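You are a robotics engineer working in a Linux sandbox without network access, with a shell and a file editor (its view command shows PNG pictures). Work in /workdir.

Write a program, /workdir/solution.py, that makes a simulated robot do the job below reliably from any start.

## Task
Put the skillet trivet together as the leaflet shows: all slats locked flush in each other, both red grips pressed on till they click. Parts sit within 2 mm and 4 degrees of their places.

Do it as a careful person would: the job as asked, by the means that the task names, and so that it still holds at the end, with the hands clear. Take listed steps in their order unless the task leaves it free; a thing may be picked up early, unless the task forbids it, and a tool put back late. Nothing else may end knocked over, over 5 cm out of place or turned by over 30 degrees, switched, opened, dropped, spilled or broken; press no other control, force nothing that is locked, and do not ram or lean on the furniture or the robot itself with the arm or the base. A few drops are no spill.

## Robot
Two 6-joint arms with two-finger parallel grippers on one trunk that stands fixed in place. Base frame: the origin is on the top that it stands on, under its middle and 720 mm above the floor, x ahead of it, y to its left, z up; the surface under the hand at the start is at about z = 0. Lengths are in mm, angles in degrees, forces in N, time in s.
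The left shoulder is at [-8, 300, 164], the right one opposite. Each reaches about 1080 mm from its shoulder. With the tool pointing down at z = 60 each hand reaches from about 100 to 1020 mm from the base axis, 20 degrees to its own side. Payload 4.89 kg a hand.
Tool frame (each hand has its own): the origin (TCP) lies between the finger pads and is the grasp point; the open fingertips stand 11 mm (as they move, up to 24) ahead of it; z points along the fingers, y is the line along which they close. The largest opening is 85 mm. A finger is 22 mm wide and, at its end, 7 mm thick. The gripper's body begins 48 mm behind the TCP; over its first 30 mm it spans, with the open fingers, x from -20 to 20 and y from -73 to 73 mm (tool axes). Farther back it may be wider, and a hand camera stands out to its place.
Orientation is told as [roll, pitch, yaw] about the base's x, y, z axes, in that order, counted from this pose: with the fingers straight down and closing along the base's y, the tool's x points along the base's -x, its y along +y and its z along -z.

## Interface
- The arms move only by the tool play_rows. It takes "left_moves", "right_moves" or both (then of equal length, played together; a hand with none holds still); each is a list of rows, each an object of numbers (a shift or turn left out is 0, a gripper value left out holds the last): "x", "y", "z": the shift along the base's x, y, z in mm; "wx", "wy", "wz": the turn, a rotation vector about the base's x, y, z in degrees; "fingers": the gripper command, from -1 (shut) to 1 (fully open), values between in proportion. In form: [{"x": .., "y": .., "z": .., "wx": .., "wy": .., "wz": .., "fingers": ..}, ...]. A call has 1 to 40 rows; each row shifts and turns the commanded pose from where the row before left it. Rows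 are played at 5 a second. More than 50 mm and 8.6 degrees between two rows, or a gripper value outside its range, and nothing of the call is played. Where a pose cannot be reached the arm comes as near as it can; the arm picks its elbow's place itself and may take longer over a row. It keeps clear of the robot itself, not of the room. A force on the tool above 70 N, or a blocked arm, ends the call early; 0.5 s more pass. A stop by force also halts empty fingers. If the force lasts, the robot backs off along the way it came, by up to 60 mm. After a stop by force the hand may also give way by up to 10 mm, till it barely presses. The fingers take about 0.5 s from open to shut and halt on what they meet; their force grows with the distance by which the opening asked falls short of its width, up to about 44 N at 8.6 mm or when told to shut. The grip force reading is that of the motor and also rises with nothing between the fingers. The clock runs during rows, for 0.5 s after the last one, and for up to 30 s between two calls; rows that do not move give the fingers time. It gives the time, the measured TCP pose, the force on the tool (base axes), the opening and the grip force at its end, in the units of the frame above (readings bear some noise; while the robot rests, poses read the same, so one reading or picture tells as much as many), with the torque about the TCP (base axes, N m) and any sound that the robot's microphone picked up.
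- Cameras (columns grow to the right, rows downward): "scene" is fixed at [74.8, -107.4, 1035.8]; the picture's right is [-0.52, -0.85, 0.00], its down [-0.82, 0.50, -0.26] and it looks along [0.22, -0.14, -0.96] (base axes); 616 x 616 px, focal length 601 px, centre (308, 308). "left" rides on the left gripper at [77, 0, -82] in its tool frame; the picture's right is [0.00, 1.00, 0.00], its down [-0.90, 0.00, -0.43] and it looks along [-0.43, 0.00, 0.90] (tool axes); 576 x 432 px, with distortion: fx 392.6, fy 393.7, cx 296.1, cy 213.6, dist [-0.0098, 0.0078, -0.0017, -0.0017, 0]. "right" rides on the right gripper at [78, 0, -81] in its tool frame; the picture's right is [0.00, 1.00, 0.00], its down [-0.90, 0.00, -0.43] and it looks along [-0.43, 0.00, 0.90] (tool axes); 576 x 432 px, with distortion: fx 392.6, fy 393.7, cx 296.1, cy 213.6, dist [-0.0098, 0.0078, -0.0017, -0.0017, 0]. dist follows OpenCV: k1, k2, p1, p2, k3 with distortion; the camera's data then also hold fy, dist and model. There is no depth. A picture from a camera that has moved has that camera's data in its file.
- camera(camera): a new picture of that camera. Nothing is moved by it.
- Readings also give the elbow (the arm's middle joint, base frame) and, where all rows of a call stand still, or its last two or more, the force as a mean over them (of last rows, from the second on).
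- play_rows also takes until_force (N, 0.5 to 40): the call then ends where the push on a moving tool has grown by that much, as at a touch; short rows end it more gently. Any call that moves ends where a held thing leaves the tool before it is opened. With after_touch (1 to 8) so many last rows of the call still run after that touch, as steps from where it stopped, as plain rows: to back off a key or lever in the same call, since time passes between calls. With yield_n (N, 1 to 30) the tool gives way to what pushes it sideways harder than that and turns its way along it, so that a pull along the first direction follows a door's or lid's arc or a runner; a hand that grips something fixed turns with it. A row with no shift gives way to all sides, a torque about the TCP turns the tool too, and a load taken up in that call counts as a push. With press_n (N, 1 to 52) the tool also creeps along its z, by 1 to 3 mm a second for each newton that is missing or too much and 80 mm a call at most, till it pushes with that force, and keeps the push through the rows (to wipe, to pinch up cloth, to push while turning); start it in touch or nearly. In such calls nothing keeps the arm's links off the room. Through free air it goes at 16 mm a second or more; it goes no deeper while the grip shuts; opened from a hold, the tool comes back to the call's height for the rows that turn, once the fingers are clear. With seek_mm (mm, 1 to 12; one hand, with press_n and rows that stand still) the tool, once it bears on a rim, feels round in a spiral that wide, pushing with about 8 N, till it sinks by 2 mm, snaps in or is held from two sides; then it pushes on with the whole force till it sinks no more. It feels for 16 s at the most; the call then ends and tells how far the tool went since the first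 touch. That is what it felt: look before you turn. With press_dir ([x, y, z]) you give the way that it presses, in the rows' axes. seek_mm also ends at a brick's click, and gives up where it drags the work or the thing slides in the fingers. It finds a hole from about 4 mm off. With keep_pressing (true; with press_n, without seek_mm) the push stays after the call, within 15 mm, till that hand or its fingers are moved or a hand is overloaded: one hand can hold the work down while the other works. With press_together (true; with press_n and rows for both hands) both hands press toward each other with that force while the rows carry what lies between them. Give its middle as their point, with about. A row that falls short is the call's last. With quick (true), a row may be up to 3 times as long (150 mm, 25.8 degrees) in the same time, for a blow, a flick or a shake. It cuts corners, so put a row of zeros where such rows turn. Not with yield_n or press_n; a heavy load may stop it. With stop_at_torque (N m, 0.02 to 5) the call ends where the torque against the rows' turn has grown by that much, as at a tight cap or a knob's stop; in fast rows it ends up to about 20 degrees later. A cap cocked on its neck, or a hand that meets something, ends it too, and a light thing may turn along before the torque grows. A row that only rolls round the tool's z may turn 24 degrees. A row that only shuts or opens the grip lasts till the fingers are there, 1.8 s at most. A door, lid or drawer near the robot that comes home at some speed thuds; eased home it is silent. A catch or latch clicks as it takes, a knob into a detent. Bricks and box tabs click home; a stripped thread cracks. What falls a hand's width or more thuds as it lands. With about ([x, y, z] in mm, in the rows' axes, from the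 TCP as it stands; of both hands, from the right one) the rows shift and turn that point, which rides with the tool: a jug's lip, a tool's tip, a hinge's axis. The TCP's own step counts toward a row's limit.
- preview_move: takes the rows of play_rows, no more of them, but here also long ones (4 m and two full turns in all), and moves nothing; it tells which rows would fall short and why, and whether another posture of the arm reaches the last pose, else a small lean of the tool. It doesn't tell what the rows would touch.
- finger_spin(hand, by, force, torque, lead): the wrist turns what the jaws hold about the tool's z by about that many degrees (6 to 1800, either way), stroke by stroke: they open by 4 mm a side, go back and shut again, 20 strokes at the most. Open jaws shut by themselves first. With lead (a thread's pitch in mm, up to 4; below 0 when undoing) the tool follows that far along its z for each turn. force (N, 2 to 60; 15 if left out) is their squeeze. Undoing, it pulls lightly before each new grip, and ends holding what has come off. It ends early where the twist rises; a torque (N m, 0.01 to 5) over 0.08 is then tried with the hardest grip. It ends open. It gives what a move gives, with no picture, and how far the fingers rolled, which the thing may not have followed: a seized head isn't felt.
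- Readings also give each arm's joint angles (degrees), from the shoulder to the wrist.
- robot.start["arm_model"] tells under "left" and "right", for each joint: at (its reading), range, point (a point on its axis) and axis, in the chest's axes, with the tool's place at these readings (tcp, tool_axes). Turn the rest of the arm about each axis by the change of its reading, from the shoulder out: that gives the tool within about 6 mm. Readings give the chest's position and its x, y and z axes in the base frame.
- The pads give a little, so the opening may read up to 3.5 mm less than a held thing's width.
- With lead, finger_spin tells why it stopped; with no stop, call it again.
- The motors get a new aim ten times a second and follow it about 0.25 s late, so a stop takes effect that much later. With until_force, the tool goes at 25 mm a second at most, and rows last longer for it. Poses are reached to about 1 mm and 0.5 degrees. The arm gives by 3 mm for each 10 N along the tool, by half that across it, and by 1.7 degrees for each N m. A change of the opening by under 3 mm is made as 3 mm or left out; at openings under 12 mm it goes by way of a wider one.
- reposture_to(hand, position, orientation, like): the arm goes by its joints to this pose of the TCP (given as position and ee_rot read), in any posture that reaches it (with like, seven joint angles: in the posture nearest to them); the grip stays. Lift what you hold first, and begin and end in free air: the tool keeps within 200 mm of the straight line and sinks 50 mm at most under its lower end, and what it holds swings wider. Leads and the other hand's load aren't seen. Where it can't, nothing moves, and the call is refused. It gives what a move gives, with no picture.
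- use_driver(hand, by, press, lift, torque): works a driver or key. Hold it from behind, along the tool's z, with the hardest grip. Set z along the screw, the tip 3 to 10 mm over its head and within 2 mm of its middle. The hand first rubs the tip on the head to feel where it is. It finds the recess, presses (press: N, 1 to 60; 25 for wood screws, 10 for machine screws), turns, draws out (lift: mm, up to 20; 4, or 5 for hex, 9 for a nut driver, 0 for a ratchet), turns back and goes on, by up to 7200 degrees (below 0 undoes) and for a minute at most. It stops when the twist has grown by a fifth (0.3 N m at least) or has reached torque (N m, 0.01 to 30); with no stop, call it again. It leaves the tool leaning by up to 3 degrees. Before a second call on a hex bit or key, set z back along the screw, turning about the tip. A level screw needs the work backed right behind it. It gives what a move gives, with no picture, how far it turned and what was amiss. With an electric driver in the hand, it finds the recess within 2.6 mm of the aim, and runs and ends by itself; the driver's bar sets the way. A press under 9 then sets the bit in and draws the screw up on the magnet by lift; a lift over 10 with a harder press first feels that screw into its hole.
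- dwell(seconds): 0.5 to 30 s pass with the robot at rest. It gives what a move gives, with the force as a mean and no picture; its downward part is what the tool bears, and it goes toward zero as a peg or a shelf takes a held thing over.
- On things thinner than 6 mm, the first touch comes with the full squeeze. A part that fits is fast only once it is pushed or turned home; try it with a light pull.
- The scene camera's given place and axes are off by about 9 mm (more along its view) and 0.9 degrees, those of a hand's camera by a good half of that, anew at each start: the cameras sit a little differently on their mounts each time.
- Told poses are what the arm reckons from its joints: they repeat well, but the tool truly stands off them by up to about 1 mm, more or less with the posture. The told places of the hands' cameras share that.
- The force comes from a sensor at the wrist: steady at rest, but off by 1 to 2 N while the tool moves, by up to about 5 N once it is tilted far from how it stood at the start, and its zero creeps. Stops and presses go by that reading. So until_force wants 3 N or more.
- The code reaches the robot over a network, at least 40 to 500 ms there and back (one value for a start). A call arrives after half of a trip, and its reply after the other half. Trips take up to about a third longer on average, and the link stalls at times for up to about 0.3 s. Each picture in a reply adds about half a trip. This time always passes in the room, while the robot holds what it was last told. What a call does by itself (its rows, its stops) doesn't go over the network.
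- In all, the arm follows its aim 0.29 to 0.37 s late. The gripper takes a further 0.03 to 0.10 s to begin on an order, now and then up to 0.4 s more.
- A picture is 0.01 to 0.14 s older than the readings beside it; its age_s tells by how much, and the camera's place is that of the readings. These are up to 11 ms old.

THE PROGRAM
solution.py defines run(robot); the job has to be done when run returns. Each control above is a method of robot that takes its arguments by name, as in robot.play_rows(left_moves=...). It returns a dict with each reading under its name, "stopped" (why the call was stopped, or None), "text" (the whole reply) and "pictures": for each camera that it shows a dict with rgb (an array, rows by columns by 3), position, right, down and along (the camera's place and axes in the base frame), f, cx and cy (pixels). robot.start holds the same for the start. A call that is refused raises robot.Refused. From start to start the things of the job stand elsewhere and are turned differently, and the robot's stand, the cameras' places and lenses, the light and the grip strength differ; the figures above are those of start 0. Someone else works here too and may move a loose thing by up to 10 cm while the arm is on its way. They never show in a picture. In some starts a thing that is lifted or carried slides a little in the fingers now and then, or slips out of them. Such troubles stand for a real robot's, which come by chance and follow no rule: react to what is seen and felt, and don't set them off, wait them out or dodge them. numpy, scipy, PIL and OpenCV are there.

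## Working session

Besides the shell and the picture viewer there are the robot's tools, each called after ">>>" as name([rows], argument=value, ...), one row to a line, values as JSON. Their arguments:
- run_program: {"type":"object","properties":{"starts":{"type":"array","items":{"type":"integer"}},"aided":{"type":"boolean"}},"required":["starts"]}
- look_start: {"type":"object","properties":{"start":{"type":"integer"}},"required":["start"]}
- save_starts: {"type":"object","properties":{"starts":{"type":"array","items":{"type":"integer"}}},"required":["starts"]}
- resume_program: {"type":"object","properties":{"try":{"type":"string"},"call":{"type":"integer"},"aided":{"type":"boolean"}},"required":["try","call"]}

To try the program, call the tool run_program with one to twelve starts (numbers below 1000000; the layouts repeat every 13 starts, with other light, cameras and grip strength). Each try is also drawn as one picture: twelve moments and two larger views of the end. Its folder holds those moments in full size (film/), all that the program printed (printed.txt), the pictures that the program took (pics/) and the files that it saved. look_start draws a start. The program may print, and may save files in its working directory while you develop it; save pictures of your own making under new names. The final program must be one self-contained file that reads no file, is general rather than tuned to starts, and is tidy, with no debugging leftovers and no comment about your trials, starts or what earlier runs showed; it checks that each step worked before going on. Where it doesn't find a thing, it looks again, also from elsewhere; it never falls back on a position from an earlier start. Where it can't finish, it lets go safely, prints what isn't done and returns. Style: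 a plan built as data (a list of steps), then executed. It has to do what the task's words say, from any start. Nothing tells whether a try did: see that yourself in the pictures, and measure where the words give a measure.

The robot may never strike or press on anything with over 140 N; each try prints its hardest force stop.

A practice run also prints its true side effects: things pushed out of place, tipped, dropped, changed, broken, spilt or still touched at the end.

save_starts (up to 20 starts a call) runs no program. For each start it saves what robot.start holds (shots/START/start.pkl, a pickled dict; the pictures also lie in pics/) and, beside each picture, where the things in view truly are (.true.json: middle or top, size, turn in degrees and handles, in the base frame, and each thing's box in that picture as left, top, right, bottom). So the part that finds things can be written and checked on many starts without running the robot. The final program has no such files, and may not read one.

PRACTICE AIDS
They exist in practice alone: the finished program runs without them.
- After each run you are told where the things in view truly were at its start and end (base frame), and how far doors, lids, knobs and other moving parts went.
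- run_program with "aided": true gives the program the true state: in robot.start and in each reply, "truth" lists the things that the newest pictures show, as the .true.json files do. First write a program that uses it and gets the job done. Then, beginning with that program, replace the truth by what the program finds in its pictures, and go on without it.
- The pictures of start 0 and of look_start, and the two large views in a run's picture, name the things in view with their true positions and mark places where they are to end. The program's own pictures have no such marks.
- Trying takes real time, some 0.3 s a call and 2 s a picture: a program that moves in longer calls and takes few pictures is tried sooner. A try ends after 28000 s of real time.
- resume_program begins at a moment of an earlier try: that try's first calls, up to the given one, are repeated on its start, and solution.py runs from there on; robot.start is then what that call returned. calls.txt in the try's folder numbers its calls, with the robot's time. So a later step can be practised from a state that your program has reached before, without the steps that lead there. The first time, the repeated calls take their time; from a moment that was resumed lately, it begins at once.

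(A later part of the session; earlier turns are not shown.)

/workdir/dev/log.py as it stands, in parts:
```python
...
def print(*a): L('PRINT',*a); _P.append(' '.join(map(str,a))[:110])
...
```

View /workdir/runs/023_start104/film.png

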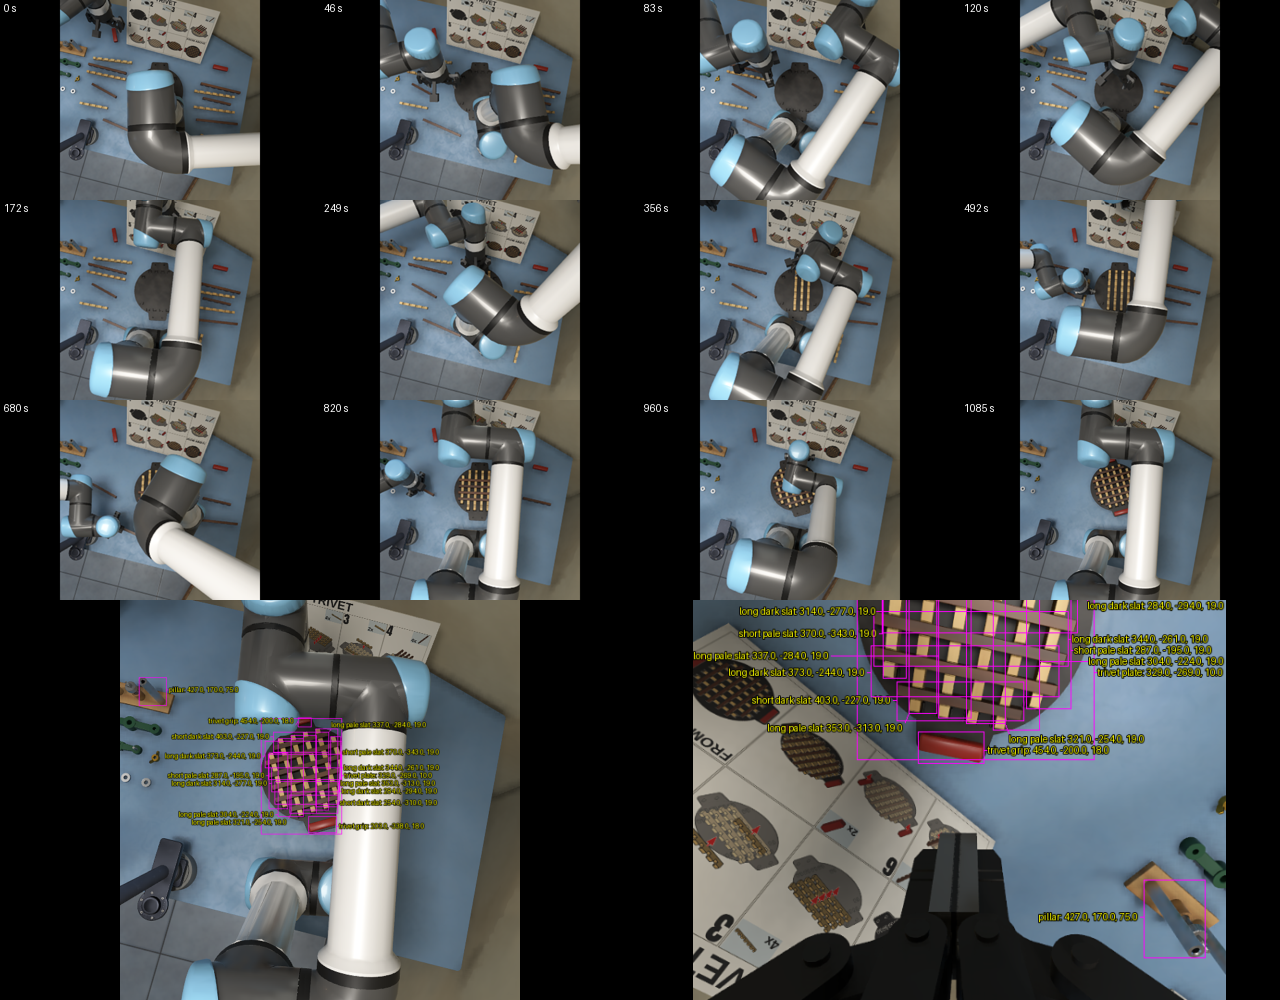

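```bash
cd /workdir; cmp solution.py /tmp/solution_v023.py && echo same; wc -l solution.py; python3 dev/lint.py; python3 -c "import ast;ast.parse(open('solution.py').read());print('parses')"; grep -nE "open\(|truth|pickle|np\.load|imread|imwrite" solution.py | head; ls runs | tail -14
```

```text
same
2675 solution.py
2675 lines
parses
022_start65
022_start71
023_start100
023_start101
023_start102
023_start103
023_start104
023_start105
023_start106
023_start107
023_start108
023_start109
023_start110
023_start112
```

View /workdir/runs/023_start104/film.png

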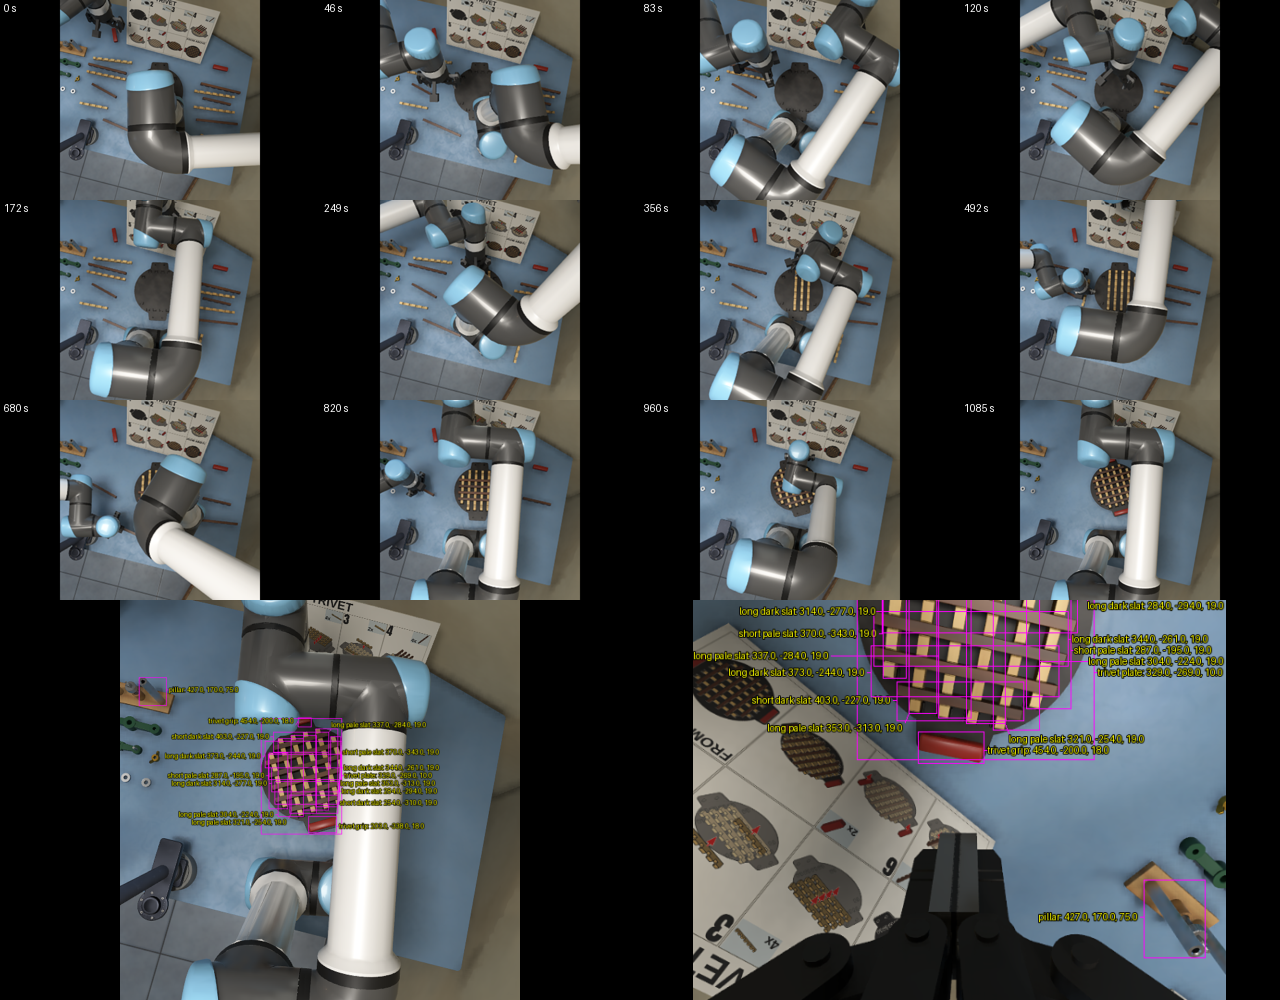

